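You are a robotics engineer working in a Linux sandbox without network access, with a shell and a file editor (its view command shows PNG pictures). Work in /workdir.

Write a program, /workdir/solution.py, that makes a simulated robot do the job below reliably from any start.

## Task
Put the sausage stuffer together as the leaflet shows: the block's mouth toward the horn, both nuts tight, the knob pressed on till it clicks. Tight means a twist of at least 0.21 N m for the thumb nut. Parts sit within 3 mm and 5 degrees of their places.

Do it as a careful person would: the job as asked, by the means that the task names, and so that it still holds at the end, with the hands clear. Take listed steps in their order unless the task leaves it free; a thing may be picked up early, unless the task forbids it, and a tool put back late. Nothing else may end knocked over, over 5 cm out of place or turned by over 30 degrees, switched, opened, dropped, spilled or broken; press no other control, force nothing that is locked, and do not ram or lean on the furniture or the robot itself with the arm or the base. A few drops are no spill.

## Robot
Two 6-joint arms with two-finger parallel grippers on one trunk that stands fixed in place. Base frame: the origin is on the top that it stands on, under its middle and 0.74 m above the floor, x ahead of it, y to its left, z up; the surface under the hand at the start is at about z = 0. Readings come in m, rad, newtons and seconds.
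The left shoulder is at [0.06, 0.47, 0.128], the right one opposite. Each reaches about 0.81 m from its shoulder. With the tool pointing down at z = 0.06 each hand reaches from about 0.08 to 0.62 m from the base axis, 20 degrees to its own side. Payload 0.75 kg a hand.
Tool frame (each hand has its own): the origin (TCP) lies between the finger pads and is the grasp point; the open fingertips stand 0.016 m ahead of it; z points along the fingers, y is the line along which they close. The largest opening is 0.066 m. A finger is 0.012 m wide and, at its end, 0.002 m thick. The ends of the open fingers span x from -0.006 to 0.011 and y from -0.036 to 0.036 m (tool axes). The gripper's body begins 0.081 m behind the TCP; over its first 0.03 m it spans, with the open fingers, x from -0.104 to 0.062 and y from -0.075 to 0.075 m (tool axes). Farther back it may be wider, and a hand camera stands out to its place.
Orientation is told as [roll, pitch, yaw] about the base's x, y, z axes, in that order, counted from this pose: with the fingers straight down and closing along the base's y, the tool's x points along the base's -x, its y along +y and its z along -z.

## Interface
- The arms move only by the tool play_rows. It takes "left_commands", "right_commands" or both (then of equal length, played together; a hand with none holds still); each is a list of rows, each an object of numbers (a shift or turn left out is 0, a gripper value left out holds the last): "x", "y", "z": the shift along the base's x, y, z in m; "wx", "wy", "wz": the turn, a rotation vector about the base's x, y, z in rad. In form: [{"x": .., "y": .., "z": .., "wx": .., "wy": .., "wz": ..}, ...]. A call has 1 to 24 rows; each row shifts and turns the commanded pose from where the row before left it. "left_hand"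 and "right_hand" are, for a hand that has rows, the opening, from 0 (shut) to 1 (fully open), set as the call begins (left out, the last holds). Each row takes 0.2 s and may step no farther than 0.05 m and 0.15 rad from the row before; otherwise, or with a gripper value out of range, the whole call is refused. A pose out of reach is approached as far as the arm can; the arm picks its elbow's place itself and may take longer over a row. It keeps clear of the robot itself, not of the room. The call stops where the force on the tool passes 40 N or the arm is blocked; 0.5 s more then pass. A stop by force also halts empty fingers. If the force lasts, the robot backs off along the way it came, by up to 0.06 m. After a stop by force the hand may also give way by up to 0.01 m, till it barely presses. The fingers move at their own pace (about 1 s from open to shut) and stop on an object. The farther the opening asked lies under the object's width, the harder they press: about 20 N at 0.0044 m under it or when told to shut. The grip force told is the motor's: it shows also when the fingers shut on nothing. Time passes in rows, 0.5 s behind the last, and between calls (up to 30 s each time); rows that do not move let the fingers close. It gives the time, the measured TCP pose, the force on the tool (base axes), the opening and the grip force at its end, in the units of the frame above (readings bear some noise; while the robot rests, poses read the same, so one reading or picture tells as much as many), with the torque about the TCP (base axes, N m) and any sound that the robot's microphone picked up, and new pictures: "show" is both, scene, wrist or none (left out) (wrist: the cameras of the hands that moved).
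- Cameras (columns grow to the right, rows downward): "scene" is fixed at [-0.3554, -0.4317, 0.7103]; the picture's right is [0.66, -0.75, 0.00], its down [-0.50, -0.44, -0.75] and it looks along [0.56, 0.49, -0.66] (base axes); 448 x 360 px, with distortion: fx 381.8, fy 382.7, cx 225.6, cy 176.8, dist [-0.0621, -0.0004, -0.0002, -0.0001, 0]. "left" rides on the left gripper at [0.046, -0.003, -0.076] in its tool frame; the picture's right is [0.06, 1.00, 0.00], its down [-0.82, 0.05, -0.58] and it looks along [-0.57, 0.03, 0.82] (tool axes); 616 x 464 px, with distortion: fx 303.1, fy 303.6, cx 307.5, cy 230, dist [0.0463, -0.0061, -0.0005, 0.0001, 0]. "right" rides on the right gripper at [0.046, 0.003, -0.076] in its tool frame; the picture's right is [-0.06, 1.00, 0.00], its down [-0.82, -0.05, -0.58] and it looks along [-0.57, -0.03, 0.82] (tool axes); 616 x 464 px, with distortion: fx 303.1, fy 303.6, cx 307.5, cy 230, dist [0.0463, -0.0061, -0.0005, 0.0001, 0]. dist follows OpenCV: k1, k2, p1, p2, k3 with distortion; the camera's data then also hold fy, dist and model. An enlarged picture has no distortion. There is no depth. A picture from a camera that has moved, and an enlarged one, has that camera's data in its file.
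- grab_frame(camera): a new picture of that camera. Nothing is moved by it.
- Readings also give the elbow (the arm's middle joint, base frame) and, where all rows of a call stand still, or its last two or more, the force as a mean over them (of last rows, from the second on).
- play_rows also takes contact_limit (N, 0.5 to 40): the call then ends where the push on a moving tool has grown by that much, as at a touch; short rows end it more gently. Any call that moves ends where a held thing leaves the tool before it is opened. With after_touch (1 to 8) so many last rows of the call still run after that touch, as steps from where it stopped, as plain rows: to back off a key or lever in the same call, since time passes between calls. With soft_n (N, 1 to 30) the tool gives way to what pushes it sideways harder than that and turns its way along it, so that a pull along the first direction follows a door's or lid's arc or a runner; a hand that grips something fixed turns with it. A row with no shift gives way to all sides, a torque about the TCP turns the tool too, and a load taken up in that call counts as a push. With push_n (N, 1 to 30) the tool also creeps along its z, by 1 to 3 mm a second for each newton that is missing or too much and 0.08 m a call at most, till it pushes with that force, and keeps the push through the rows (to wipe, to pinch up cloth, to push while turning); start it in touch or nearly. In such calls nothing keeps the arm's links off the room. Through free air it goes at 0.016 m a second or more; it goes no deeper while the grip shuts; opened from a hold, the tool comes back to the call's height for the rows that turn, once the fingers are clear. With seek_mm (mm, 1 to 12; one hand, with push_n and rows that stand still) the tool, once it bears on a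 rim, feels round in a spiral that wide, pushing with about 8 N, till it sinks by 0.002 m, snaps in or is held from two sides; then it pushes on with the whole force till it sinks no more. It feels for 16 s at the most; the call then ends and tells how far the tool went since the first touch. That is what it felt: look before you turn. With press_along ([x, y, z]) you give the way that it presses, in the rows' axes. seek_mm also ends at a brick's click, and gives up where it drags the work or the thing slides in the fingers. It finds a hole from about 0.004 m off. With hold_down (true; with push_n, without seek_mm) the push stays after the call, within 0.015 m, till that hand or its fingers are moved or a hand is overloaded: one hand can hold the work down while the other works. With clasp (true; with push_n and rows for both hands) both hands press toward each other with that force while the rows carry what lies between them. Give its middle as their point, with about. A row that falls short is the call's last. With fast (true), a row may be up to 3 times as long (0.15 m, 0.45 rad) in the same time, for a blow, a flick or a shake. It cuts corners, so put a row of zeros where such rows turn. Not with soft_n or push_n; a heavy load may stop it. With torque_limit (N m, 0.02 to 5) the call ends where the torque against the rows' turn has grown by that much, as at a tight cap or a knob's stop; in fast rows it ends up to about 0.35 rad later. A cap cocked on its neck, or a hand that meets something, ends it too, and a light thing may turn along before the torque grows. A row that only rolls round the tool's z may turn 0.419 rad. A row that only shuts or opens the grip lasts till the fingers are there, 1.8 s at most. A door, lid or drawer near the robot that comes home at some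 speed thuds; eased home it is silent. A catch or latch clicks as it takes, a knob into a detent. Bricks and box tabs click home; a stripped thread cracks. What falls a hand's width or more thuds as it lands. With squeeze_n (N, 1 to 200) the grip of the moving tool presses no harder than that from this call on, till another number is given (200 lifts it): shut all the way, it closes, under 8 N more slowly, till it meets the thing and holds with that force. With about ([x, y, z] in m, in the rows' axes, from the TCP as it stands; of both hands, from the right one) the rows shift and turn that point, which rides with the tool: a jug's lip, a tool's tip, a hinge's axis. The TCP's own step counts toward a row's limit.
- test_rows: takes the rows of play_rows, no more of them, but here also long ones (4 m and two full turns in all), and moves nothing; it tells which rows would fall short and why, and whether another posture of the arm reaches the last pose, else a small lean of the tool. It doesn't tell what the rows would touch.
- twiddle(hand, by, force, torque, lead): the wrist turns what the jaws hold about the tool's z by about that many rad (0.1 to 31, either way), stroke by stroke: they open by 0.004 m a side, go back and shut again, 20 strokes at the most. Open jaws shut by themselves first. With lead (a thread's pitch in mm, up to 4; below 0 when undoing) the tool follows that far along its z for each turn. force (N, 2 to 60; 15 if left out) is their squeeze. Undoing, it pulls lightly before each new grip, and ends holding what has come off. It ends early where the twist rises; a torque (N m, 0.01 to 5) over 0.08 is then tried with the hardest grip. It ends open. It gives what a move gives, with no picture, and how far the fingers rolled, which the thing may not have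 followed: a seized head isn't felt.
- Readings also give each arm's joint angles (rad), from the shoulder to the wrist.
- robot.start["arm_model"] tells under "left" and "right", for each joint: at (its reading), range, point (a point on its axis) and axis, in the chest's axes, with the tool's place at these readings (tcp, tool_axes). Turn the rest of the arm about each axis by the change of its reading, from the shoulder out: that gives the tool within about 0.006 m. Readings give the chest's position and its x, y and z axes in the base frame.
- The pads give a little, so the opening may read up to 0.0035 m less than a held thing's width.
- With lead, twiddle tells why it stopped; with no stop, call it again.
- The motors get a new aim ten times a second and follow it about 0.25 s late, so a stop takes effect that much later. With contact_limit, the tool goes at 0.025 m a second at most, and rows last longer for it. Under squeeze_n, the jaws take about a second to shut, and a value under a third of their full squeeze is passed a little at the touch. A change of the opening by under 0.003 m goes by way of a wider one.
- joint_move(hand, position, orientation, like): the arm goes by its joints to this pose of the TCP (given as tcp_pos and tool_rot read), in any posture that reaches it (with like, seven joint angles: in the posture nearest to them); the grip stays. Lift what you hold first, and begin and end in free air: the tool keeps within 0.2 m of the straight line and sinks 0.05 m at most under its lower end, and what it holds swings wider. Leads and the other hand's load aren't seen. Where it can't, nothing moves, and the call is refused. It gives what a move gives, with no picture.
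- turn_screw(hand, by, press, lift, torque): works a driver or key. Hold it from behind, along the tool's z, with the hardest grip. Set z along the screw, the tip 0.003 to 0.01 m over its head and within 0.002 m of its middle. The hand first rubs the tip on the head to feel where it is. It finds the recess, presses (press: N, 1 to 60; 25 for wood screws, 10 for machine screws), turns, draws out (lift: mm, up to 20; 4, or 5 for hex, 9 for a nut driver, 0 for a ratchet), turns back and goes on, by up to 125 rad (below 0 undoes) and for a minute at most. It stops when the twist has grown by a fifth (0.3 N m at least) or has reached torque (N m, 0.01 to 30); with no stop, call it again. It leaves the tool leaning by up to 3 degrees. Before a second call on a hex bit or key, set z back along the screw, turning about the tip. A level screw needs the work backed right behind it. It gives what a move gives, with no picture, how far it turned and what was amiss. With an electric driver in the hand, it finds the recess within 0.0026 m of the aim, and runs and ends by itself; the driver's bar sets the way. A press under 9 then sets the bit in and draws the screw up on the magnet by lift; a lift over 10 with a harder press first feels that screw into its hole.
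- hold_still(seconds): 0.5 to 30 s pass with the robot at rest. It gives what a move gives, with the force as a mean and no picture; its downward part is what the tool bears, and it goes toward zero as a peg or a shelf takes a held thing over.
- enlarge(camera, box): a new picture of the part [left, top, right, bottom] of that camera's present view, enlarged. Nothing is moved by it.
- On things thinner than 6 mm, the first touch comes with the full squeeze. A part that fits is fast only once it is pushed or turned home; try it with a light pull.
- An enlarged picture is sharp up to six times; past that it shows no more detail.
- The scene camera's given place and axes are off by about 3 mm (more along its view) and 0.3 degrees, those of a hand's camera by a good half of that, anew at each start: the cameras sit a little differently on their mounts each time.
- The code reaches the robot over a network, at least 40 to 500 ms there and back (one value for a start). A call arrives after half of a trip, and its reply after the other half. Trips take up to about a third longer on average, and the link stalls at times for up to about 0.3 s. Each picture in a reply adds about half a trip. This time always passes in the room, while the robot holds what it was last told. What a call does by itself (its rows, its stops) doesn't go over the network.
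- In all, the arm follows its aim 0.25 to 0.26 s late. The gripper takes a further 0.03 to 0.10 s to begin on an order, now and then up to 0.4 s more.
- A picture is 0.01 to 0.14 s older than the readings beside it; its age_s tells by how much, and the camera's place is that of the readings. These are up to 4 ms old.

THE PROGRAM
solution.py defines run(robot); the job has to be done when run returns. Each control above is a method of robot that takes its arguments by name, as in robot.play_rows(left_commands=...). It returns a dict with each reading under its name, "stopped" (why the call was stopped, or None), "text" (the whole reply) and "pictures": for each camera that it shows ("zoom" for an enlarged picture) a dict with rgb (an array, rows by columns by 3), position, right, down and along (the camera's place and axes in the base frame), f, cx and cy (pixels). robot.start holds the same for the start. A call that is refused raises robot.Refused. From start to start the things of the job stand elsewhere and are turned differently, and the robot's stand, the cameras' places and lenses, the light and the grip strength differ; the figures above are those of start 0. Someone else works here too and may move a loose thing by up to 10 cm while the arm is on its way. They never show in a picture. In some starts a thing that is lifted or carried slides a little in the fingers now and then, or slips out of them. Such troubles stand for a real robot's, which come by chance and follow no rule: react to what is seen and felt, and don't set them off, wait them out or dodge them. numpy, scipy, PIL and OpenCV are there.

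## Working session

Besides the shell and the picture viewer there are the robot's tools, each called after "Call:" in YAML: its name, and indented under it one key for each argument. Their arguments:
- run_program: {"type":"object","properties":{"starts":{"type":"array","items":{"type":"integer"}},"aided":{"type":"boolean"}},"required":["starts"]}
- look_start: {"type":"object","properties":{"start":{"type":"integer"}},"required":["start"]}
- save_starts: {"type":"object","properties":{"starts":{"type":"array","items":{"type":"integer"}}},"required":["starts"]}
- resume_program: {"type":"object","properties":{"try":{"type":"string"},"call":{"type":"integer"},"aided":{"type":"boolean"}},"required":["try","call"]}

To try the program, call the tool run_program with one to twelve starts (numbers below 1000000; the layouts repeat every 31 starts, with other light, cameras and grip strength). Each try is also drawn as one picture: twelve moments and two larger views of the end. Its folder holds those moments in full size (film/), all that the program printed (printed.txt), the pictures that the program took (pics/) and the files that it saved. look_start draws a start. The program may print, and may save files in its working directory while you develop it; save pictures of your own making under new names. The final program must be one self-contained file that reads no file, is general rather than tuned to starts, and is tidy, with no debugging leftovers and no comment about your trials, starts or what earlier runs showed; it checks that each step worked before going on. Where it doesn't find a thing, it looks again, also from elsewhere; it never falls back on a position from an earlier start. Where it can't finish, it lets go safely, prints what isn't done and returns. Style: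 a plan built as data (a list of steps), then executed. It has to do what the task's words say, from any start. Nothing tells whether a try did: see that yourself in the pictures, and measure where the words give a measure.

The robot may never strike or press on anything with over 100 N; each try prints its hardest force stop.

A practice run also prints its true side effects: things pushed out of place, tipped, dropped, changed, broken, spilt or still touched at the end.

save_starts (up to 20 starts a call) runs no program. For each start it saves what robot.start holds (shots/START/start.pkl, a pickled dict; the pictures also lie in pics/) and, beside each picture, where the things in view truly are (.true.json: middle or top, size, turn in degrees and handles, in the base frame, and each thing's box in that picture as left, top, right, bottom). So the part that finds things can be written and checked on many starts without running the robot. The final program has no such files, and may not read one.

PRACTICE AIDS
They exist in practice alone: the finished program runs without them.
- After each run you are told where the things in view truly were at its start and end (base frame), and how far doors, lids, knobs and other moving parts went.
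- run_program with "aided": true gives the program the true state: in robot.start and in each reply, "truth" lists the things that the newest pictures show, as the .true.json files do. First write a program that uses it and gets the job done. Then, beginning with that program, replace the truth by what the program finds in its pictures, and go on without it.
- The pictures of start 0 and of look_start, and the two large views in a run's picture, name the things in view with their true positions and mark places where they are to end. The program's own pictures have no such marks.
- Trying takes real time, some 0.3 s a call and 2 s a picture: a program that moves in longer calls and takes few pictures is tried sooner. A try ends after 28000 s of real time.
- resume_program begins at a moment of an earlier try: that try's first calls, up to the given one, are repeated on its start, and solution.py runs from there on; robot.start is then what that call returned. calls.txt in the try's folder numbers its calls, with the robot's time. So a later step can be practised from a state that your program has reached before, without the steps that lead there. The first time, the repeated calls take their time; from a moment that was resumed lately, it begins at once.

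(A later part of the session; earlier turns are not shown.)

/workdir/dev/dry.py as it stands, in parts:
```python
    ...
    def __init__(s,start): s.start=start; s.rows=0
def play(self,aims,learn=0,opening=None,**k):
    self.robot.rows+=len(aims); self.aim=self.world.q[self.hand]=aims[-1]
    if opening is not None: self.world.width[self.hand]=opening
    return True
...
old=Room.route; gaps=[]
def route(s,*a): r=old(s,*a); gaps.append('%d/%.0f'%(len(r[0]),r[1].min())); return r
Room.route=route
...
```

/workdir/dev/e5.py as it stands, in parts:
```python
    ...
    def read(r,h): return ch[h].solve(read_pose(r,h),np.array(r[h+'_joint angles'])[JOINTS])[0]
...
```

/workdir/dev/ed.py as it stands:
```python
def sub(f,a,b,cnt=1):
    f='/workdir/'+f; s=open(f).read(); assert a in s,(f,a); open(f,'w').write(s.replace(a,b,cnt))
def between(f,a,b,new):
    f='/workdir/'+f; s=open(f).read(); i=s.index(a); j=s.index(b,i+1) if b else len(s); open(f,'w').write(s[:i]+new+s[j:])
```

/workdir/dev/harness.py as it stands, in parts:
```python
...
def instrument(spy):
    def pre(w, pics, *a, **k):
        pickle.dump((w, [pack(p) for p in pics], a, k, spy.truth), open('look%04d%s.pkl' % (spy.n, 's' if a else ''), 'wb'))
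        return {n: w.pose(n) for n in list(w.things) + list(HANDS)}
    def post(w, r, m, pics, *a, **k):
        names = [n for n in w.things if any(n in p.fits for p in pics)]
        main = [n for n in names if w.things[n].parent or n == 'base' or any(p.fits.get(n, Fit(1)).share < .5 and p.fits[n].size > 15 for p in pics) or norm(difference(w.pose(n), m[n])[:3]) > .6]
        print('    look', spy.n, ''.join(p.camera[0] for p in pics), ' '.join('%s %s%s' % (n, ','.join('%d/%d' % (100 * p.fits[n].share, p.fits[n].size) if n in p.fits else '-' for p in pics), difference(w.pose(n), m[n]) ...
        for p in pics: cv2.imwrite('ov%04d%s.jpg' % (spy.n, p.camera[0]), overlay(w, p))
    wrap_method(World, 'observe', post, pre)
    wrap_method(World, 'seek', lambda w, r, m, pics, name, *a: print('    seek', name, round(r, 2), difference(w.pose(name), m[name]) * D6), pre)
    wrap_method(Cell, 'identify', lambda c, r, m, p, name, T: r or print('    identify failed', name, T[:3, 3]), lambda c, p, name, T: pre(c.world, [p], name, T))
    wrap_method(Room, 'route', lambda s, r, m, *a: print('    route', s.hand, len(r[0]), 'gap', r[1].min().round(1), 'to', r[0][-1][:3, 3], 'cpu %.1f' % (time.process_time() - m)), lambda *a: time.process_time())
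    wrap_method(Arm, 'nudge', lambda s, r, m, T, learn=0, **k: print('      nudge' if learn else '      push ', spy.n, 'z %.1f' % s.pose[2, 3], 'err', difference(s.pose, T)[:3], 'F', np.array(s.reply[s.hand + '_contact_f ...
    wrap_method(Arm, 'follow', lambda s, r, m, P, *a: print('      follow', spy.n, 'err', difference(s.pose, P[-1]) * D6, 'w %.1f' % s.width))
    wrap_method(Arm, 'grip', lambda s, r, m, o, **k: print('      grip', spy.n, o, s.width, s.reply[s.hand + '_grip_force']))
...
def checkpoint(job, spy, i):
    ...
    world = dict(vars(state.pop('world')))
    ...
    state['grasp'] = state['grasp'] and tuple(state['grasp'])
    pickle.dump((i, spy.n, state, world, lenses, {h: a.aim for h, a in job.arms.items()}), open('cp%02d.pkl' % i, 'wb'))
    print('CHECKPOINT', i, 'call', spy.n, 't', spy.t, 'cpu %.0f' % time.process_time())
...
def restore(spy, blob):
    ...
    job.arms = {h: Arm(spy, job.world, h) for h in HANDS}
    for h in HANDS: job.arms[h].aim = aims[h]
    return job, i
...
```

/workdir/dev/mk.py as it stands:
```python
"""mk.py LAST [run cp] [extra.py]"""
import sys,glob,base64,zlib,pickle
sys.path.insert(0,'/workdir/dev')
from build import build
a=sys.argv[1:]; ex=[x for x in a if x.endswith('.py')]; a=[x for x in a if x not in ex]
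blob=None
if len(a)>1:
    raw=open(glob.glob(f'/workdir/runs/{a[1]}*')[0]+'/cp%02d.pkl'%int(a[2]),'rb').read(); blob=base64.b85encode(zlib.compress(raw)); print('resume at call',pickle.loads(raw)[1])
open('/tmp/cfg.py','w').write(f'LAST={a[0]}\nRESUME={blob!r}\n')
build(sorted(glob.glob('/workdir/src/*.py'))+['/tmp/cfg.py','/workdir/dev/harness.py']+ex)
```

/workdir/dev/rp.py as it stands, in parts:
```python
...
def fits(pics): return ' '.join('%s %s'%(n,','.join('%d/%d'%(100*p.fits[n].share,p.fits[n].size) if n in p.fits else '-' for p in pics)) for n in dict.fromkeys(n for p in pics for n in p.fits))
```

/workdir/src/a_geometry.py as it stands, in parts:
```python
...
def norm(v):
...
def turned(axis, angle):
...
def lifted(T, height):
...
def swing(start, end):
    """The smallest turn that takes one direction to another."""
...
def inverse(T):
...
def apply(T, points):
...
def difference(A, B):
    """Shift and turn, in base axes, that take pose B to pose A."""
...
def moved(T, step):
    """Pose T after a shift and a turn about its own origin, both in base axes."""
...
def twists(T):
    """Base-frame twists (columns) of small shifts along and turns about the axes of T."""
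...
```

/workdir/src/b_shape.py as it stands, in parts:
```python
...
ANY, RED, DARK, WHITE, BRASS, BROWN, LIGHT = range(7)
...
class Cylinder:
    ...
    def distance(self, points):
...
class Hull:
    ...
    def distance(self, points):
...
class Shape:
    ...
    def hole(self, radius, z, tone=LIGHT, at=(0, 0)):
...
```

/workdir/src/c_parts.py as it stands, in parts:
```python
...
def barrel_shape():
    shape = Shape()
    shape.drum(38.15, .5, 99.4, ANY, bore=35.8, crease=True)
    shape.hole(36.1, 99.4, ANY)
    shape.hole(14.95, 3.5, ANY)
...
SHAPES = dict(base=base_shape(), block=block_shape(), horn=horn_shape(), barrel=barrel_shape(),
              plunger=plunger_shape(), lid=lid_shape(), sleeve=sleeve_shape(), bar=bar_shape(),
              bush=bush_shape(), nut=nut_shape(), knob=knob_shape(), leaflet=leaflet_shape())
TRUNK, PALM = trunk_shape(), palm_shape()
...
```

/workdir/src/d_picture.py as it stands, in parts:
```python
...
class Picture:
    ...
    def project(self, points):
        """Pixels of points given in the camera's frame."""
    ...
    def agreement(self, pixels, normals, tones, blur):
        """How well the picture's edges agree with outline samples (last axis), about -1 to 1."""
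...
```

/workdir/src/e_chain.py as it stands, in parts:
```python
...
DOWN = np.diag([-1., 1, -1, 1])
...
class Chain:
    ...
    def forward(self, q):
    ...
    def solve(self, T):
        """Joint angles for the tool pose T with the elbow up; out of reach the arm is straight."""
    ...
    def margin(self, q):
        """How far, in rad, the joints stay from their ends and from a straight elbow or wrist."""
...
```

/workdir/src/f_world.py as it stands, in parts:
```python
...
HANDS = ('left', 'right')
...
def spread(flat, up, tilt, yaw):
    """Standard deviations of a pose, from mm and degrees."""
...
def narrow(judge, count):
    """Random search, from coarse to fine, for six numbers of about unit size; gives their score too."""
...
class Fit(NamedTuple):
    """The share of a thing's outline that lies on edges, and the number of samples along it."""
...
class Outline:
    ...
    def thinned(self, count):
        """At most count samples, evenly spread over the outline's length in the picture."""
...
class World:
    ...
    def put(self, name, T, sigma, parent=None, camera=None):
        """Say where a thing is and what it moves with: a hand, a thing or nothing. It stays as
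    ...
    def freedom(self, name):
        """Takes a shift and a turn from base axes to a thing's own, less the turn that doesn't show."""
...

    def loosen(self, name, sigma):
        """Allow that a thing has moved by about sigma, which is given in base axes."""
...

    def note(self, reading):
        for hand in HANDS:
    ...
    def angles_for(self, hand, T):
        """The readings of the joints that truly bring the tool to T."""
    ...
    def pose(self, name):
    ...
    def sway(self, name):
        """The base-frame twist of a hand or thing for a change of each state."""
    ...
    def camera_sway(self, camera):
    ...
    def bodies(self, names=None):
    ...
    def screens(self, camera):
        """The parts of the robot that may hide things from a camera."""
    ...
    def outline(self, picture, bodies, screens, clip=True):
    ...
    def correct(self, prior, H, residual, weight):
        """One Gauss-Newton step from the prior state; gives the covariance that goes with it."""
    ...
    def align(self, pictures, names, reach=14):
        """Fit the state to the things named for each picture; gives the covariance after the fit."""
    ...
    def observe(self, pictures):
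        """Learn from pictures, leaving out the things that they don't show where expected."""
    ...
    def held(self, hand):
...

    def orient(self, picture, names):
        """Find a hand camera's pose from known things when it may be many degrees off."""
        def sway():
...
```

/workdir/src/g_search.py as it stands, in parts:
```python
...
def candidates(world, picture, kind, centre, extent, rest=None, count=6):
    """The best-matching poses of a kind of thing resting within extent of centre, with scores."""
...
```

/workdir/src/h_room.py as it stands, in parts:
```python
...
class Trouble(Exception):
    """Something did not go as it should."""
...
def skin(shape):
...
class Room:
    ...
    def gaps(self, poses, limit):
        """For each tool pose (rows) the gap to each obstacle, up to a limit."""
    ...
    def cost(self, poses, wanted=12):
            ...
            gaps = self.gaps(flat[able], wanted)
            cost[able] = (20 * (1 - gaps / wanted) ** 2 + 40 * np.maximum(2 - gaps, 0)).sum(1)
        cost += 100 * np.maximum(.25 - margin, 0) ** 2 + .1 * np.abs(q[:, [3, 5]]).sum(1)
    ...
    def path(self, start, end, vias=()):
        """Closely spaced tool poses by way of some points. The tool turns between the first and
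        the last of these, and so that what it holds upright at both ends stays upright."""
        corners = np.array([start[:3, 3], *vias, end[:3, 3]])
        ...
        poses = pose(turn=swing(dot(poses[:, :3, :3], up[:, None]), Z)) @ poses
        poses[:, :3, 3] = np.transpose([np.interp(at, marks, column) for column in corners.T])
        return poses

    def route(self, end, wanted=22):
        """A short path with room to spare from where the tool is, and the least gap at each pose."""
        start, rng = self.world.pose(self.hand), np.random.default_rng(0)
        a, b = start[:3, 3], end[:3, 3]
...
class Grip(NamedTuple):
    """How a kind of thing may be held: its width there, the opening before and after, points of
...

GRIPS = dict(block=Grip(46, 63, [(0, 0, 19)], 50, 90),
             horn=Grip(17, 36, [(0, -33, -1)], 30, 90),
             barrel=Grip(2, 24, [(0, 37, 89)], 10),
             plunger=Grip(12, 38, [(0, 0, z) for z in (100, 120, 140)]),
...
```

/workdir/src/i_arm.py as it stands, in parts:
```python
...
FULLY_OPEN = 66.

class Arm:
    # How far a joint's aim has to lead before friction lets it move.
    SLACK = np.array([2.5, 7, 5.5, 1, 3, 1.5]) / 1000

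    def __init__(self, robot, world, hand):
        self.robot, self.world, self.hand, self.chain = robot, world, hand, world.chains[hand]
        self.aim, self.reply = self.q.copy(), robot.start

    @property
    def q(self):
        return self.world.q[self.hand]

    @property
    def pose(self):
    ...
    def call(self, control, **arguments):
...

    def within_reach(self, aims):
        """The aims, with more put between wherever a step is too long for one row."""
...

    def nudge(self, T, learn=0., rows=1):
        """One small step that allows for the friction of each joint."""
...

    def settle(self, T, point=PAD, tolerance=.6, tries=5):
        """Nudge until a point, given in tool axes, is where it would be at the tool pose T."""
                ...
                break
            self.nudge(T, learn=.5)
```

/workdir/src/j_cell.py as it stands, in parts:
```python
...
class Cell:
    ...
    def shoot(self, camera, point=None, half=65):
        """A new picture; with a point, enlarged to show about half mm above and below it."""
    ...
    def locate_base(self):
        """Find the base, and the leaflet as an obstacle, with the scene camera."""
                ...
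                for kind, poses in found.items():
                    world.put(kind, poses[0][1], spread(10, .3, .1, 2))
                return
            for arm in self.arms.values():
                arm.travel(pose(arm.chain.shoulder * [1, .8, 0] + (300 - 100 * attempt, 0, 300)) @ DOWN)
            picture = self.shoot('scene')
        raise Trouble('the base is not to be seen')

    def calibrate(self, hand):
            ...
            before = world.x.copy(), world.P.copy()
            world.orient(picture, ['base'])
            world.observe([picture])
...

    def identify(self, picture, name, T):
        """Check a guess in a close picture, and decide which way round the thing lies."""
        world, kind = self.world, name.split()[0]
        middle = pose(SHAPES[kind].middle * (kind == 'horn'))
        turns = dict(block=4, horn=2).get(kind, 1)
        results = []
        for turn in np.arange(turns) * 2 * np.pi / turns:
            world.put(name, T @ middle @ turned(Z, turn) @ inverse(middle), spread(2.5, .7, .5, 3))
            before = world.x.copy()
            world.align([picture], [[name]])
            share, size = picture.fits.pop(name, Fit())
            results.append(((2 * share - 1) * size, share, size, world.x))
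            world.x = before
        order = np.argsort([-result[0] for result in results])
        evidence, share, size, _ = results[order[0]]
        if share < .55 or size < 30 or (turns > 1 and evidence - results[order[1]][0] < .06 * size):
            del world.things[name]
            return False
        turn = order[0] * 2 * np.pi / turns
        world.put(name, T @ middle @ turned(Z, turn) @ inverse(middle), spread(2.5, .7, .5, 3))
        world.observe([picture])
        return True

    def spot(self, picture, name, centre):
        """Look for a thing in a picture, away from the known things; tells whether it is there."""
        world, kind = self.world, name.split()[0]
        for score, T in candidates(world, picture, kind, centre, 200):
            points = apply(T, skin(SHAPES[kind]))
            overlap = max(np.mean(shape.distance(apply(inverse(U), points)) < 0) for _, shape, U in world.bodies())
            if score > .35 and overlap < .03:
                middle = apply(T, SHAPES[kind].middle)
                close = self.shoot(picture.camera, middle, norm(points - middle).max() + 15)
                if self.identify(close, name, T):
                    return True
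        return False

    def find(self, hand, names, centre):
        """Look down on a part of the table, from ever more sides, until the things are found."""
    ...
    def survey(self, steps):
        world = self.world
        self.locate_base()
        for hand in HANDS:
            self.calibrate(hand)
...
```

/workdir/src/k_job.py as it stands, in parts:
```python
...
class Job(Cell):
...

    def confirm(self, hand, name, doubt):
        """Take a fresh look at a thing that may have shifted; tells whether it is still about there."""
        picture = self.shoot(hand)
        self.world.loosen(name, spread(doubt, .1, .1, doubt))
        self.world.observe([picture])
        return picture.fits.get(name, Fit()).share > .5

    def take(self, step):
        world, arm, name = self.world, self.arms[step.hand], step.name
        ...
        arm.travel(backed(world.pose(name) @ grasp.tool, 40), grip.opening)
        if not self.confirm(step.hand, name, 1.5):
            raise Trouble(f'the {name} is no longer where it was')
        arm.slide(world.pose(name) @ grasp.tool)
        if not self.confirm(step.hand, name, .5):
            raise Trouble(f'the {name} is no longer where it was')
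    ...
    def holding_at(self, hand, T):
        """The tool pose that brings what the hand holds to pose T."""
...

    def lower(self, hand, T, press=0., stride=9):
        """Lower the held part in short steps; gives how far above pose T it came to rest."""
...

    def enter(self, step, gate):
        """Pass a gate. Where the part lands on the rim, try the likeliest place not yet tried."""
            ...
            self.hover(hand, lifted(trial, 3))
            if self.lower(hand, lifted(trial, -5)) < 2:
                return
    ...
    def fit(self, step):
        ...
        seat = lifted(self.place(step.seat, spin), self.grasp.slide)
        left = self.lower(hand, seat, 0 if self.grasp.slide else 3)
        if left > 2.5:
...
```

View /workdir/pics/m.png

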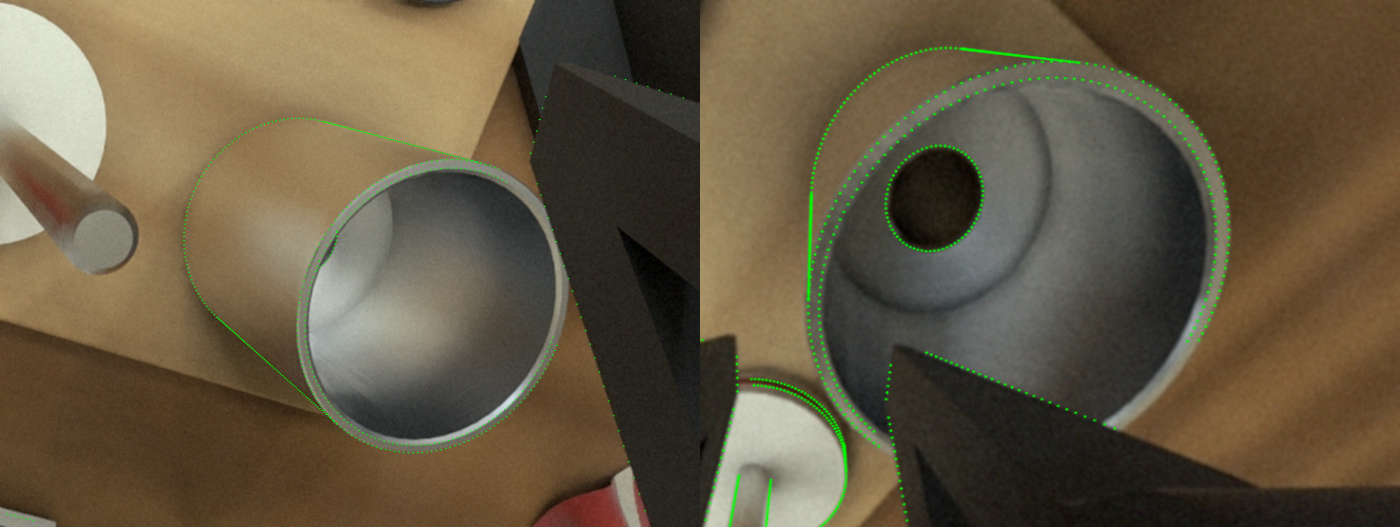

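```bash
cd /workdir; python3 - <<'EOF'
import sys; sys.path.insert(0,'dev')
from ed import *
sub('src/c_parts.py',"bore=35.8, crease=True)\n    shape.hole(36.1, 99.4, ANY)","bore=35.6, crease=True)\n    shape.hole(35.1, 98.6, ANY)")
f='src/f_world.py'
between(f,'    def loosen(','    def note(','''    def loosen(self, name, sigma, pivot=None):
        """Allow that a thing has shifted, and turned about a pivot, by about sigma in base axes."""
        lever = np.zeros(3) if pivot is None else pivot - self.pose(name)[:3, 3]
        root = self.freedom(name) @ twists(pose(lever)) * sigma
        self.P[self.slots[name], self.slots[name]] += root @ root.T

''')
between(f,'    def orient(',None,'''    def relate(self, camera, name, T, sigma):
        """Take it as measured that a thing has the pose T in a camera's frame; gives the covariance."""
        prior = self.x.copy()
        for _ in range(4):
            own = self.pose(name)
            J = inverse(twists(pose(own[:3, 3]))) @ (self.sway(name) - self.camera_sway(camera))
            after = self.correct(prior, J, difference(self.camera(camera) @ T, own), sigma ** -2)
        return after

    def orient(self, picture, name):
        """Find a hand camera's pose from a known thing when it may be many degrees off."""
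        def judge(draws, scale):
            pixels = picture.project(apply(inverse(moved(C, draws @ root.T)), seen.point))
            return picture.agreement(pixels, seen.normal, seen.tone, round(12 * scale ** .55, 1)).mean(1)

        seen = self.outline(picture, self.bodies([name]), self.bodies([name])).thinned(160)
        if len(seen):
            C = self.camera(picture.camera)
            J = inverse(twists(pose(C[:3, 3]))) @ self.camera_sway(picture.camera)
            root = np.linalg.cholesky(J @ self.P @ J.T + np.diag(spread(3, 3, .1, .5) ** 2))
            found = moved(C, root @ narrow(judge, 12000)[0])
            self.relate(picture.camera, name, inverse(found) @ self.pose(name), spread(.1, .1, .02, .02))

    def seek(self, pictures, name, sigma, pivot):
        """Find a thing that may have shifted, and turned about a pivot, by some sigma; gives a score."""
        def shifted(draws):
            return moved(pose(pivot), draws * sigma) @ pose(-pivot)

        def judge(draws, scale):
            motion, scores = shifted(draws), []
            for picture, seen in views:
                pixels = picture.project(apply(inverse(self.camera(picture.camera)) @ motion, seen.point))
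                blur = .4 * sigma[:3].mean() * scale ** .55 * picture.focal[0] / seen.local[:, 2].mean()
                scores.append(picture.agreement(pixels, seen.normal, seen.tone, max(1, round(blur))))
            return np.hstack(scores).mean(1)

        views = [(picture, self.outline(picture, self.bodies([name]), self.screens(picture.camera) + self.bodies()))
                 for picture in pictures]
        views = [(picture, seen.thinned(90)) for picture, seen in views if seen.weight.sum() > 10]
        best, score = narrow(judge, 4000) if views else (None, 0.)
        if score > .3:
            T, spindle, camera = self.pose(name), self.things[name].shape.spindle, views[0][0].camera
            found = shifted(best) @ T
            if spindle is not None:
                found = moved(T, np.r_[found[:3, 3] - T[:3, 3], swing(T[:3, :3] @ spindle, found[:3, :3] @ spindle)])
            self.loosen(name, 1.5 * sigma, pivot)
            self.P = self.relate(camera, name, inverse(self.camera(camera)) @ found, spread(.5, .7, .7, .7))
            self.loosen(name, np.minimum(sigma, spread(.6, .8, 1, 1)), pivot)
        return score
''')
f='src/j_cell.py'
sub(f,"world.orient(picture, ['base'])","world.orient(picture, 'base')")
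sub(f,"world.put(kind, poses[0][1], spread(10, .3, .1, 2))","world.put(kind, poses[0][1], spread(4, .3, .1, 2), camera='scene')")
between(f,'    def identify(','    def find(','''    def identify(self, picture, name, T):
        """Check a guess in a close picture, and decide which way round the thing lies."""
        world, kind = self.world, name.split()[0]
        middle = pose(SHAPES[kind].middle * (kind == 'horn'))
        turns = dict(block=4, horn=2).get(kind, 1)
        before, results = (world.x.copy(), world.P.copy()), []
        for turn in np.arange(turns) * 2 * np.pi / turns:
            world.put(name, T @ middle @ turned(Z, turn) @ inverse(middle), np.zeros(6), camera=picture.camera)
            world.seek([picture], name, spread(2, .4, .3, 3), self.middle(name))
            world.align([picture], [[name]])
            share, size = picture.fits.pop(name, Fit())
            results.append(((2 * share - 1) * size, share, size, world.pose(name)))
            world.x[:len(before[0])], world.P[:len(before[0]), :len(before[0])] = before
        results.sort(key=lambda result: -result[0])
        evidence, share, size, T = results[0]
        world.put(name, T, spread(1.5, .7, .5, 1.5), camera=picture.camera)
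        if share < .55 or size < 30 or (turns > 1 and evidence - results[1][0] < .06 * size):
            del world.things[name]
            return False
        world.observe([picture])
        return True

    def spot(self, picture, name, centre):
        """Look for a thing in a picture, away from the known things; tells whether it is there."""
        world, kind = self.world, name.split()[0]
        for score, T in candidates(world, picture, kind, centre, 200):
            points = apply(T, skin(SHAPES[kind]))
            overlap = max(np.mean(shape.distance(apply(inverse(U), points)) < 0)
                          for _, shape, U in world.bodies() + [(None, TRUNK, np.eye(4))])
            if score > .45 and overlap < .03:
                middle = apply(T, SHAPES[kind].middle)
                close = self.shoot(picture.camera, middle, norm(points - middle).max() + 15)
                if self.identify(close, name, T):
                    return True
        return False

''')
sub(f,"        self.locate_base()\n        for hand in HANDS:","        for arm in self.arms.values():\n            arm.reset_aim()\n        self.locate_base()\n        for hand in HANDS:")
f='src/i_arm.py'
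between(f,'class Arm:','    @property','''class Arm:
    """Friction holds a joint until its aim leads it by some slack, and its load lets it sag. The
    leads for both ways of turning are learnt from each move."""
    SLACK = np.array([2.5, 7.5, 6, 2.5, 2.5, 2]) / 1000
    WAYS = np.array([[-1], [1]])

    def __init__(self, robot, world, hand):
        self.robot, self.world, self.hand, self.chain = robot, world, hand, world.chains[hand]
        self.aim, self.reply = self.q.copy(), robot.start
        self.leads = self.WAYS * self.SLACK
        self.sag, self.sag_weight = np.zeros(6), np.full(6, .2)

''')
between(f,'    def play(','    def within_reach(','''    def reset_aim(self):
        """Rows only shift the robot's aim. A small move by the joints sets it to a known pose."""
        T = lifted(self.chain.forward(self.q), 12)
        self.call('joint_move', hand=self.hand, position=(T[:3, 3] / 1000).tolist(),
                  orientation=Rotation.from_matrix((T @ DOWN)[:3, :3]).as_euler('xyz').tolist())
        self.aim = self.q.copy() if self.reply['stopped'] else self.chain.solve(T)

    def play(self, aims, opening=None, **options):
        """Send joint aims as rows; tells whether all were played."""
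        poses = self.chain.forward(np.vstack([self.aim, *aims]))
        steps = [difference(b, a) / [1000, 1000, 1000, 1, 1, 1] for a, b in zip(poses, poses[1:])]
        options[self.hand + '_commands'] = [dict(zip(('x', 'y', 'z', 'wx', 'wy', 'wz'), step.tolist()))
                                            for step in steps]
        if opening is not None:
            options[self.hand + '_hand'] = min(1., opening / FULLY_OPEN)
        self.call('play_rows', **options)
        self.aim = self.q.copy() if self.reply['stopped'] else aims[-1]
        return not self.reply['stopped']

    def lead(self, way):
        return self.leads.mean(0) + way * (self.leads[1] - self.leads[0]) / 2

    def learn(self, way):
        """Note the lag of the joints after a free move, in which they turned this way or stuck."""
        lag = self.aim - self.q
        surprise = (lag - self.leads) * ((way == self.WAYS) | (self.WAYS * (lag - self.leads) > 0))
        self.leads = self.leads + .7 * surprise + .35 * surprise[::-1]

    def grip(self, opening, **options):
        self.play([self.aim], opening, **options)

    def relax(self):
        """Stop pushing on whatever the hand touches."""
        self.play([self.q + self.lead(0)])

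    def follow(self, poses, strides, opening=None):
        """Go along closely spaced poses, by at most the stride there, in mm, for each row."""
        q = self.world.angles_for(self.hand, poses)
        steps = np.array([difference(b, a) for a, b in zip(poses, poses[1:])])
        rows = np.r_[0, np.cumsum(np.max([norm(steps[:, :3]) / strides, norm(steps[:, 3:]) / .135,
                                          np.abs(np.diff(q, axis=0)).max(1) / .17], axis=0) + 1e-6)]
        marks = np.linspace(0, max(rows[-1] - .35, .7 * rows[-1]), int(rows[-1] + .65) + 1)
        goals = np.transpose([np.interp(np.r_[marks, rows[-1]], rows, joint) for joint in q.T])
        aims, way, kept = [], np.zeros(6), 1.
        extra = self.leads - self.WAYS * self.SLACK + self.sag * self.world.load(self.hand, goals[0])
        for goal, step in zip(goals[1:], np.diff(goals, axis=0)):
            way, load = np.clip(way + step / .002, -1, 1), self.world.load(self.hand, goal)
            kept *= np.exp(-norm(step) / .6)
            self.leads = self.WAYS * self.SLACK - self.sag * load + kept * extra
            aims.append(goal + self.lead(way))
        aims = self.within_reach(aims + aims[-1:])
        for begin in range(0, len(aims), 24):
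            if not self.play(aims[begin:begin + 24], opening):
                raise Trouble(f'the {self.hand} hand was stopped: {self.reply["stopped"]}')
        self.learn(way)
        self.sag_weight += (1 - kept) * load ** 2
        self.sag += (1 - kept) * load * (self.q - self.aim + way * self.SLACK - self.sag * load) / self.sag_weight

''')
between(f,'    def nudge(','    def settle(','''    def nudge(self, T, rows=1, free=True):
        """One small step. Unless the way is known to be free, a step that falls far short is put
        down to a touch and teaches nothing."""
        before, goal, start = self.q, self.world.angles_for(self.hand, T), self.pose
        aim = goal + self.lead(np.clip((goal - before) / .0015, -1, 1))
        played = self.play(self.within_reach(list(np.linspace(self.aim, aim, rows + 1)[1:])))
        if played and (free or norm(difference(T, self.pose)[:3]) < .3 * norm(difference(T, start)[:3])):
            self.learn(np.clip((self.q - before) / .0015, -1, 1))

''')
sub(f,"self.nudge(T, learn=.5)","self.nudge(T)")
f='src/k_job.py'
between(f,'    def confirm(','    def take(','''    def confirm(self, hand, name, doubt):
        """Take a fresh look at a thing that may have shifted; tells whether it is still about there."""
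        picture = self.shoot(hand)
        self.world.seek([picture], name, spread(doubt, .4, .2, doubt), self.middle(name))
        self.world.observe([picture])
        return picture.fits.get(name, Fit()).share > .45

''')
sub(f,"self.confirm(step.hand, name, 1.5)","self.confirm(step.hand, name, 2)")
sub(f,"self.confirm(step.hand, name, .5)","self.confirm(step.hand, name, .7)")
between(f,'    def lower(','    def enter(','''    def lower(self, hand, T, stride=9):
        """Lower the held part toward pose T in short steps; gives how far above it came to rest."""
        def above():
            return self.world.pose(name)[2, 3] - T[2, 3]

        name, least = self.world.held(hand), 0
        while (height := above()) > 2:
            depth = np.clip(height, least, stride)
            self.arms[hand].nudge(self.holding_at(hand, lifted(T, height - depth)), 2, free=False)
            stuck = above() > height - 1
            if stuck and depth >= 6:
                break
            least = depth + 3 if stuck else 0
        return above()

''')
sub(f,"left = self.lower(hand, seat, 0 if self.grasp.slide else 3)","press = 0 if self.grasp.slide else 4\n        left = self.lower(hand, lifted(seat, -press)) - press")
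sub(f,"if self.lower(hand, lifted(trial, -5)) < 2:","if self.lower(hand, lifted(trial, -6)) < 3:")
f='dev/harness.py'
sub(f,"lambda s, r, m, T, learn=0, **k: print('      nudge' if learn else","lambda s, r, m, T, rows=1, free=True: print('      nudge' if free else")
sub(f,"{h: a.aim for h, a in job.arms.items()}","{h: {k: v for k, v in vars(a).items() if isinstance(v, (np.ndarray, float, int))} for h, a in job.arms.items()}")
sub(f,"job.arms[h].aim = aims[h]","vars(job.arms[h]).update(aims[h])")
sub('dev/dry.py',"def play(self,aims,learn=0,opening=None,**k):","def play(self,aims,opening=None,**k):")
EOF
export OMP_NUM_THREADS=1 OPENBLAS_NUM_THREADS=1; python3 dev/dry.py -v 6 2>&1 | tail -14
```

```text
right [ 1.9 -0.7  2.2 -0.5  1.6 -1.1] [  93.7 -284.8  253.7]
['44/-2', '21/22', '21/22', '13/22', '14/22', '41/22', '43/22', '22/22', '22/22', '17/22', '14/22', '48/20'] 206 3.141624689102173
block     tilt -25 slide 0 gap 9.3 2.0 [ 0.1  0.4 -0.2] [ 1.4  0.4  1.4 -2. ] ['34/22', '30/15', '64/11'] 67 cpu 0.5 3.9
horn      tilt 0 slide 0 gap 9.1 8.8 [ 0.   0.9 -0.1] [1.1 0.  1.4 1.2] ['73/9', '39/22', '39/13'] 76 cpu 1.8 2.2
barrel    tilt 0 slide 0 gap 9.9 25.1 [0.  1.2 0.1] [ 1.3  0.   1.5 -0. ] ['53/17', '38/22', '61/11'] 70 cpu 0.7 3.7
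plunger   tilt 0 slide 0 gap 13.0 30.0 [0.  1.3 0. ] [ 0.8 -0.   2.   0.1] ['24/13', '39/13'] 49 cpu 1.5 3.0
lid       tilt 0 slide 0 gap 5.5 11.8 [0.  0.9 0.1] [ 0.9 -0.   1.9  0.1] ['44/17', '47/17'] 52 cpu 0.7 0.9
sleeve 1  tilt -5 slide 0 gap 10.2 10.9 [ 0.   1.  -0.1] [ 0.8 -0.   1.8  0. ] ['29/17', '27/22', '31/14'] 55 cpu 1.2 1.4
  TROUBLE sleeve 2 the right hand has no free way
bar       tilt -15 slide 0 gap 7.9 7.4 [ 0.2  0.6 -0.5] [ 0.6  0.1  1.7 -0.5] ['23/22', '49/14'] 50 cpu 0.1 0.3
bush      tilt -20 slide 0 gap 9.2 4.1 [-0.2  0.5  0.4] [ 0.7  0.2  1.6 -0.5] ['46/16', '50/14'] 52 cpu 0.3 0.5
nut 1     tilt 0 slide 0 gap 7.0 7.1 [-0.   0.9  0.1] [ 0.9 -0.   1.8  0. ] ['35/12', '34/12'] 43 cpu 0.6 1.6
nut 2     tilt -25 slide 0 gap 5.4 5.5 [ 0.6  0.5 -1.2] [ 0.7  0.1  1.4 -0.2] ['37/15', '55/13'] 51 cpu 0.3 0.7
knob      tilt -20 slide 0 gap 9.5 23.2 [-0.1  0.6  0.3] [ 0.8 -0.   1.6  0.1] ['54/16', '50/14'] 51 cpu 0.2 0.4
```

```bash
cd /workdir; cat > /tmp/b.py <<'EOF'
import sys; sys.argv=['x','6']
s=open('/workdir/dev/dry.py').read()
s=s.replace("def route(s,*a): r=old(s,*a);","""def dbg(s,end):
    try: return old(s,end)
    except Trouble:
        st=s.world.pose(s.hand); print(st[:3,3],end[:3,3],s.chain.solve(st),s.chain.solve(end),s.chain.margin(s.chain.solve(end)),s.chain.limits.T); print(s.gaps(np.array([st,end]),30)); print(s.world.pose('left')[:3,3])
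        a,b=st[:3,3],end[:3,3]
        P=s.path(st,end,[np.r_[a[:2],b[2]],np.r_[(a+b)[:2]/2+[-60,0],b[2]],b]); q=s.chain.solve(P); print(np.c_[P[:,:3,3],q,10*s.chain.margin(q),s.gaps(P,30).min(1)][::3]); raise
def route(s,*a): r=dbg(s,*a);""")
exec(s)
EOF
export OMP_NUM_THREADS=1 OPENBLAS_NUM_THREADS=1; python3 /tmp/b.py
```

```text
START 6 [214.3  45.9   0. ] -81 14
[ 244.  -208.7   88.9] [195.9 105.4 264.7] [ 1.   0.5  1.6 -0.1  1.9 -0.1] [ 1.6  0.6  0.7 -0.7  1.5 -2.1] 0.23832086887498172 [[-3.1 -1.8  0.  -3.1 -1.8 -3.1]
 [ 3.1  1.2  3.1  3.1  2.2  3.1]]
[[30.  28.6 30.  30.  30.  30.  30.  30.  30.  30.  30.  30.  30.  30.  24.3 30.  30.  30.  30.  30. ]
 [13.6 30.  30.  30.  30.  30.  30.  30.  30.  30.  30.  30.  30.  30.  30.  20.  30.  30.  29.3 25.2]]
[ 79.4 142.9 269.5]
[[ 244.  -208.7   88.9    1.     0.5    1.6   -0.1    1.9   -0.1    3.2   24.3]
 [ 244.  -208.7  115.8    1.     0.4    1.5   -0.1    2.    -0.1    2.4   30. ]
 [ 244.  -208.7  142.6    1.     0.4    1.5   -0.1    2.    -0.1    1.7   30. ]
 [ 244.  -208.7  169.4    1.     0.4    1.4   -0.1    2.1   -0.1    0.9   30. ]
 [ 244.  -208.7  196.3    1.     0.4    1.4   -0.1    2.2   -0.1    0.1   30. ]
 [ 244.  -208.7  223.1    1.     0.4    1.3   -0.1    2.3   -0.1   -0.7   30. ]
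 [ 244.  -208.7  249.9    1.     0.4    1.2   -0.1    2.4   -0.2   -1.6   30. ]
 [ 239.5 -200.3  264.7    1.     0.4    1.1   -0.1    2.4   -0.2   -2.1   30. ]
 [ 229.3 -181.3  264.7    1.1    0.4    1.1   -0.2    2.4   -0.3   -2.2   30. ]
 [ 219.2 -162.4  264.7    1.2    0.4    1.    -0.3    2.4   -0.4   -2.2   30. ]
 [ 209.1 -143.4  264.7    1.3    0.5    1.    -0.4    2.4   -0.5   -2.2   30. ]
 [ 198.9 -124.5  264.7    1.4    0.5    0.9   -0.5    2.4   -0.7   -2.    30. ]
 [ 188.8 -105.5  264.7    1.4    0.5    0.9   -0.5    2.4   -0.8   -1.7   30. ]
 [ 178.6  -86.5  264.7    1.5    0.6    0.8   -0.6    2.3   -0.9   -1.3   22.2]
 [ 168.5  -67.6  264.7    1.5    0.6    0.8   -0.7    2.3   -1.1   -0.8   25.2]
 [ 160.7  -48.3  264.7    1.6    0.6    0.8   -0.7    2.2   -1.2   -0.1   21.7]
 [ 165.5  -27.4  264.7    1.6    0.6    0.7   -0.8    2.1   -1.3    0.8   25. ]
 [ 170.3   -6.4  264.7    1.6    0.6    0.7   -0.8    2.    -1.4    1.9   30. ]
 [ 175.1   14.6  264.7    1.6    0.6    0.7   -0.8    1.9   -1.6    2.9   30. ]
 [ 179.9   35.5  264.7    1.6    0.6    0.7   -0.8    1.8   -1.7    3.    12.6]
 [ 184.7   56.5  264.7    1.6    0.6    0.7   -0.8    1.7   -1.8    3.     8.7]
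 [ 189.5   77.4  264.7    1.6    0.6    0.7   -0.8    1.6   -1.9    2.8   21.9]
 [ 194.3   98.4  264.7    1.6    0.6    0.7   -0.7    1.5   -2.     2.5   13.6]]
  TROUBLE sleeve 2 the right hand has no free way
    blo -25/0/2 hor 0/0/9 bar 0/0/25 plu 0/0/30 lid 0/0/12 sle -5/0/11 bar -15/0/7 bus -20/0/4 nut 0/0/7 nut -25/0/6 kno -20/0/23 
```

```bash
cd /workdir; python3 - <<'EOF'
import sys; sys.path.insert(0,'dev')
from ed import *
f='src/h_room.py'
sub(f,"+ 40 * np.maximum(2 - gaps, 0)).sum(1)","+ 2.5 * np.maximum(6 - gaps, 0) ** 2).sum(1)")
sub(f,'''        poses[:, :3, 3] = np.transpose([np.interp(at, marks, column) for column in corners.T])
''','''        poses[:, :3, 3] = np.transpose([np.interp(at, marks, column) for column in corners.T])
        for _ in range(4):
            q = self.chain.solve(poses)
            q[:, 4] -= .55 * np.maximum(q[:, 4] - max(self.chain.limits[4, 1] - .15, first[4], last[4]), 0)
            poses[:, :3, :3] = self.chain.forward(q)[:, :3, :3]
''')
sub(f,'''and so that what it holds upright at both ends stays upright."""''','''keeping what it holds upright as far as the wrist can bend."""''')
EOF
export OMP_NUM_THREADS=1 OPENBLAS_NUM_THREADS=1; (python3 dev/dry.py 0 1 2 3 4 5 6 7 8 9 > /tmp/d1.txt 2>&1 &  python3 dev/dry.py 10 11 12 13 14 15 16 17 18 19 > /tmp/d2.txt 2>&1; wait); cat /tmp/d1.txt /tmp/d2.txt | paste - - | cut -c1-200
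```

```text
START 0 [213.   30.5   0. ] -104 14	    blo 45/0/8 hor 0/0/9 bar 0/0/26 plu -5/0/30 lid 0/0/12 sle 0/0/11 sle 50/10/10 bar -10/0/7 bus -15/0/4 nut 0/0/7 nut 20/0/6 kno -15/0/23 
START 1 [202.4  22.3   0. ] -70 14	    blo -25/0/2 hor 0/0/9 bar 0/0/30 plu -5/0/30 lid 0/0/12 sle 0/0/11 sle -30/10/11 bar -10/0/7 bus -15/0/4 nut 0/0/7 nut 15/0/6 kno -15/0/23 
START 2 [157.4  -0.4   0. ] -85 14	    blo -25/0/2 hor 0/0/9 bar 0/0/30 plu -5/0/30 lid 0/0/12 sle 0/0/11 sle 15/0/11 bar 0/0/7 bus -5/0/4 nut 0/0/7 nut -10/0/6 kno -5/0/24 
START 3 [217.1  30.2   0. ] -102 14	    blo 45/0/8 hor 0/0/9 bar 0/0/26 plu -5/0/30 lid 0/0/12 sle 0/0/11 sle 50/10/10 bar -10/0/7 bus -15/0/4 nut 0/0/7 nut 20/0/6 kno -15/0/23 
START 4 [189.5   1.6   0. ] -88 14	    blo -25/0/2 hor 0/0/9 bar 0/0/25 plu -10/0/30 lid 0/0/12 sle 0/0/11 sle 20/0/10 bar -5/0/7 bus -5/0/4 nut 0/0/7 nut -15/0/6 kno -10/0/24 
START 5 [183.5  32.4   0. ] -92 14	    blo -25/0/2 hor 0/0/9 bar 0/0/30 plu 0/0/30 lid 0/0/12 sle 0/0/11 sle -40/10/9 bar -10/0/7 bus -15/0/4 nut 0/0/7 nut -20/0/6 kno -15/0/23 
START 6 [214.3  45.9   0. ] -81 14	    blo -25/0/2 hor 0/0/9 bar 0/0/25 plu 0/0/30 lid 0/0/12 sle -5/0/11 sle 45/10/11 bar -15/0/7 bus -20/0/4 nut 0/0/7 nut -25/0/6 kno -20/0/23 
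START 7 [170.5  43.    0. ] -93 14	    blo -25/0/2 hor 0/0/9 bar 0/0/30 plu 0/0/30 lid 0/0/12 sle 0/0/11 sle 50/10/10 bar -15/0/7 bus -15/0/4 nut 0/0/7 nut -25/0/6 kno -15/0/23 
START 8 [180.4  14.7   0. ] -97 14	    blo -25/0/2 hor 0/0/9 bar 0/0/30 plu -5/0/30 lid 0/0/12 sle 0/0/11 sle -20/20/11 bar -5/0/7 bus -10/0/4 nut 0/0/7 nut -15/0/6 kno -10/0/24 
START 9 [191.2  18.1   0. ] -112 14	    blo 45/0/8 hor 0/0/9 bar 0/0/14 plu -5/0/27 lid 0/0/12 sle 0/0/11 sle 35/10/8 bar -10/0/7 bus -10/0/4 nut 0/0/7 nut -20/0/6 kno -10/0/24 
START 10 [208.6   9.7   0. ] -72 14	    blo -25/0/2 hor 0/0/9 bar 0/0/30 plu -10/0/30 lid 0/0/12 sle 0/0/11 sle 20/0/10 bar -10/0/7 bus -10/0/4 nut 0/0/7 nut -15/0/6 kno -10/0/24 
START 11 [221.4   9.3   0. ] -83 14	    blo -25/0/2 hor 0/0/9 bar 0/0/25 plu -10/0/30 lid -5/0/12 sle 0/0/11 sle 20/0/10 bar -10/0/7 bus -10/0/4 nut 0/0/7 nut -15/0/6 kno -10/0/24 
START 12 [177.4  33.3   0. ] -70 14	    blo -25/0/2 hor 0/0/9 bar 0/0/30 plu 0/0/30 lid 0/0/12 sle 0/0/11 sle 30/10/11 bar -10/0/7 bus -15/0/4 nut 0/0/7 nut -20/0/6 kno -15/0/23 
START 13 [213.3  -2.9   0. ] -99 14	    blo -25/0/2 hor 0/0/9 bar 0/0/24 plu -10/0/28 lid 5/0/12 sle 0/0/11 sle -20/20/11 bar -5/0/7 bus -5/0/4 nut 0/0/7 nut -15/0/6 kno -10/0/24 
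START 14 [204.3  11.4   0. ] -98 14	    blo -25/0/2 hor 0/0/9 bar 0/0/24 plu -10/0/28 lid 0/0/12 sle 0/0/11 sle -25/20/8 bar -5/0/7 bus -10/0/4 nut 0/0/7 nut 15/0/6 kno -10/0/24 
START 15 [194.    7.1   0. ] -126 14	    blo 45/0/8 hor 0/0/9 bar 0/0/16 plu -10/0/23 lid 0/0/12 sle 0/0/11 sle 20/0/10 bar -5/0/7 bus -10/0/4 nut 0/0/7 nut -15/0/6 kno -10/0/24 
START 16 [198.4  44.4   0. ] -95 14	    blo -25/0/2 hor 0/0/9 bar 0/0/24 plu 0/0/30 lid 0/0/12 sle 0/0/11 sle 50/10/10 bar -15/0/7 bus -15/0/4 nut 0/0/7 nut -25/0/6 kno -20/0/23 
START 17 [202.5  30.7   0. ] -91 14	    blo -25/0/2 hor 0/0/9 bar 0/0/30 plu -5/0/30 lid 0/0/12 sle 0/0/11 sle 25/10/8 bar -10/0/7 bus -15/0/4 nut 0/0/7 nut -20/0/6 kno -15/0/23 
START 18 [210.6  21.7   0. ] -72 14	    blo -25/0/2 hor 0/0/9 bar 0/0/30 plu -5/0/30 lid 0/0/12 sle 0/0/11 sle 30/10/11 bar -10/0/7 bus -15/0/4 nut 0/0/7 nut 15/0/6 kno -15/0/23 
START 19 [224.7  32.6   0. ] -107 14	    blo 45/0/8 hor 0/0/9 bar 0/0/14 plu -5/0/27 lid 0/0/12 sle 0/0/11 sle 50/10/5 bar -15/0/7 bus -15/0/4 nut 0/0/7 nut -25/0/6 kno -15/0/23 
```

```bash
cd /workdir; python3 - <<'EOF'
import sys; sys.path.insert(0,'dev')
from ed import *
f='src/h_room.py'
sub(f,"block=Grip(46, 63, [(0, 0, 19)], 50, 90)","block=Grip(46, 63, [(0, y, 19) for y in (0, -8, 8)], 50, 90)")
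sub(f,"barrel=Grip(2, 24, [(0, 37, 89)], 10)","barrel=Grip(3, 24, [(0, 36.6, 87)], 10)")
EOF
export OMP_NUM_THREADS=1 OPENBLAS_NUM_THREADS=1; python3 dev/dry.py -v 1 2 13 | grep -E "block|TROUB"; python3 dev/mk.py 10
```

```text
block     tilt -25 slide 0 gap 9.3 4.7 [ 0.1  0.4 -0.2] [ 1.4  0.4  1.3 -1.9] ['33/22', '28/15', '67/12'] 66 cpu 0.7 3.6
block     tilt -25 slide 0 gap 9.3 4.7 [ 0.1  0.4 -0.2] [ 1.3  0.4  1.4 -2. ] ['32/22', '28/15', '68/12'] 69 cpu 0.7 5.0
block     tilt -25 slide 0 gap 9.3 4.7 [ 0.1  0.4 -0.2] [ 1.   0.4  1.7 -2.2] ['32/22', '28/15', '68/12'] 71 cpu 0.5 3.5
1864 lines
```

Call:
run_program:
  starts: [1,9]
  aided: true

```text
start 1: the program ran to its end; ended at 87 s after 44 calls; force stops 0; side effects: none; picture: runs/011_start1/film.png
truly, at the start (base frame, m): stuffer base middle [0.185, 0.016, 0.1], turned -70.0 degrees; outlet block middle [0.075, 0.215, 0.031], turned 0.0 degrees; stuffing horn middle [0.064, -0.224, 0.027], turned -3.0 degrees; stuffer barrel middle [0.202, 0.325, 0.06], turned -90.0 degrees; plunger middle [0.202, 0.215, 0.098], turned -90.0 degrees; barrel lid middle [0.08, 0.325, 0.023], turned -90.0 degrees; spacer sleeve middle [0.245, -0.165, 0.04], turned -93.0 degrees; spacer sleeve middle [0.241, -0.23, 0.04], turned -93.0 degrees; cross bar middle [0.12, -0.234, 0.024], turned -93.0 degrees; guide bush middle [0.238, -0.3, 0.021], turned -93.0 degrees; thumb nut middle [0.185, -0.162, 0.019], turned 87.0 degrees; thumb nut middle [0.181, -0.227, 0.019], turned 87.0 degrees; palm knob middle [0.175, -0.297, 0.031], turned 87.0 degrees; sausage stuffer leaflet middle [0.422, 0.002, 0.133], turned -97.0 degrees; fittings board middle [0.156, -0.236, 0.014], turned -93.0 degrees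; barrel board middle [0.14, 0.27, 0.005], turned -90.0 degrees
truly, at the end (base frame, m): stuffer base middle [0.185, 0.016, 0.1], turned -70.0 degrees; outlet block middle [0.067, 0.071, 0.023], turned -16.0 degrees; stuffing horn middle [0.064, -0.224, 0.027], turned -3.0 degrees; stuffer barrel middle [0.202, 0.325, 0.06], turned -90.0 degrees; plunger middle [0.202, 0.215, 0.098], turned -90.0 degrees; barrel lid middle [0.08, 0.325, 0.023], turned -90.0 degrees; spacer sleeve middle [0.245, -0.165, 0.04], turned -93.0 degrees; spacer sleeve middle [0.241, -0.23, 0.04], turned -93.0 degrees; cross bar middle [0.12, -0.234, 0.024], turned -93.0 degrees; guide bush middle [0.238, -0.3, 0.021], turned -93.0 degrees; thumb nut middle [0.185, -0.162, 0.019], turned 87.0 degrees; thumb nut middle [0.181, -0.227, 0.019], turned 87.0 degrees; palm knob middle [0.175, -0.297, 0.031], turned 87.0 degrees; sausage stuffer leaflet middle [0.422, 0.002, 0.133], turned -97.0 degrees; barrel board middle [0.14, 0.27, 0.005], turned -90.0 degrees; fittings board middle [0.156, -0.236, 0.014], turned -93.0 degrees

start 9: the program ran to its end; ended at 77 s after 36 calls; force stops 0; side effects: none; picture: runs/011_start9/film.png
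truly, at the start (base frame, m): stuffer base middle [0.174, 0.025, 0.1], turned -112.0 degrees; outlet block middle [0.075, 0.215, 0.031], turned 0.0 degrees; stuffing horn middle [0.062, -0.231, 0.027], turned 2.0 degrees; stuffer barrel middle [0.202, 0.325, 0.06], turned -90.0 degrees; plunger middle [0.202, 0.215, 0.098], turned -90.0 degrees; barrel lid middle [0.08, 0.325, 0.023], turned -90.0 degrees; spacer sleeve middle [0.237, -0.156, 0.04], turned -88.0 degrees; spacer sleeve middle [0.239, -0.221, 0.04], turned -88.0 degrees; cross bar middle [0.119, -0.235, 0.024], turned -88.0 degrees; guide bush middle [0.242, -0.291, 0.021], turned -88.0 degrees; thumb nut middle [0.177, -0.158, 0.019], turned 92.0 degrees; thumb nut middle [0.179, -0.223, 0.019], turned 92.0 degrees; palm knob middle [0.179, -0.293, 0.031], turned 92.0 degrees; sausage stuffer leaflet middle [0.408, -0.058, 0.133], turned -91.0 degrees; blue dish cloth middle [0.331, -0.522, 0.019], its own corners [[0.221, -0.568, 0.006], [0.315, -0.485, 0.001], [0.454, -0.451, 0.001], [0.329, -0.577, 0.001]], 34% lying open; fittings board middle [0.155, -0.234, 0.014], turned -88.0 degrees
truly, at the end (base frame, m): stuffer base middle [0.174, 0.025, 0.1], turned -112.0 degrees; outlet block middle [0.133, 0.22, 0.031], turned 1.0 degrees; stuffing horn middle [0.062, -0.231, 0.027], turned 2.0 degrees; stuffer barrel middle [0.202, 0.325, 0.06], turned -90.0 degrees; plunger middle [0.202, 0.215, 0.098], turned -90.0 degrees; barrel lid middle [0.08, 0.325, 0.023], turned -90.0 degrees; spacer sleeve middle [0.237, -0.156, 0.04], turned -88.0 degrees; spacer sleeve middle [0.239, -0.221, 0.04], turned -88.0 degrees; cross bar middle [0.119, -0.235, 0.024], turned -88.0 degrees; guide bush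 middle [0.242, -0.291, 0.021], turned -88.0 degrees; thumb nut middle [0.177, -0.158, 0.019], turned 92.0 degrees; thumb nut middle [0.179, -0.223, 0.019], turned 92.0 degrees; palm knob middle [0.179, -0.293, 0.031], turned 92.0 degrees; barrel board middle [0.14, 0.27, 0.005], turned -90.0 degrees; sausage stuffer leaflet middle [0.408, -0.058, 0.133], turned -91.0 degrees; fittings board middle [0.155, -0.234, 0.014], turned -88.0 degrees
```

```bash
cd /workdir; for d in runs/011_*; do echo $d; grep -E "CHECK|STEP|placed|FAILED|END|identify|!" $d/printed.txt | cut -c1-200; done
```

```text
runs/011_start1
    identify failed horn [-0.5 -390.8 27.0]
CHECKPOINT 0 call 33 t 48.9 cpu 28
STEP 0 fit block
      ! 44 play_rows ['stopped in row 10 (left hand): the held thing left the tool; the commanded pose is now the measured one'] 
FAILED 44 Trouble('the left hand was stopped: stopped in row 10 (left hand): the held thing left the tool; the commanded pose is now the measured one')
END t 87.2 cpu 34
runs/011_start9
CHECKPOINT 0 call 33 t 54.0 cpu 28
STEP 0 fit block
FAILED 36 Trouble('the block is no longer where it was')
END t 76.5 cpu 29
```

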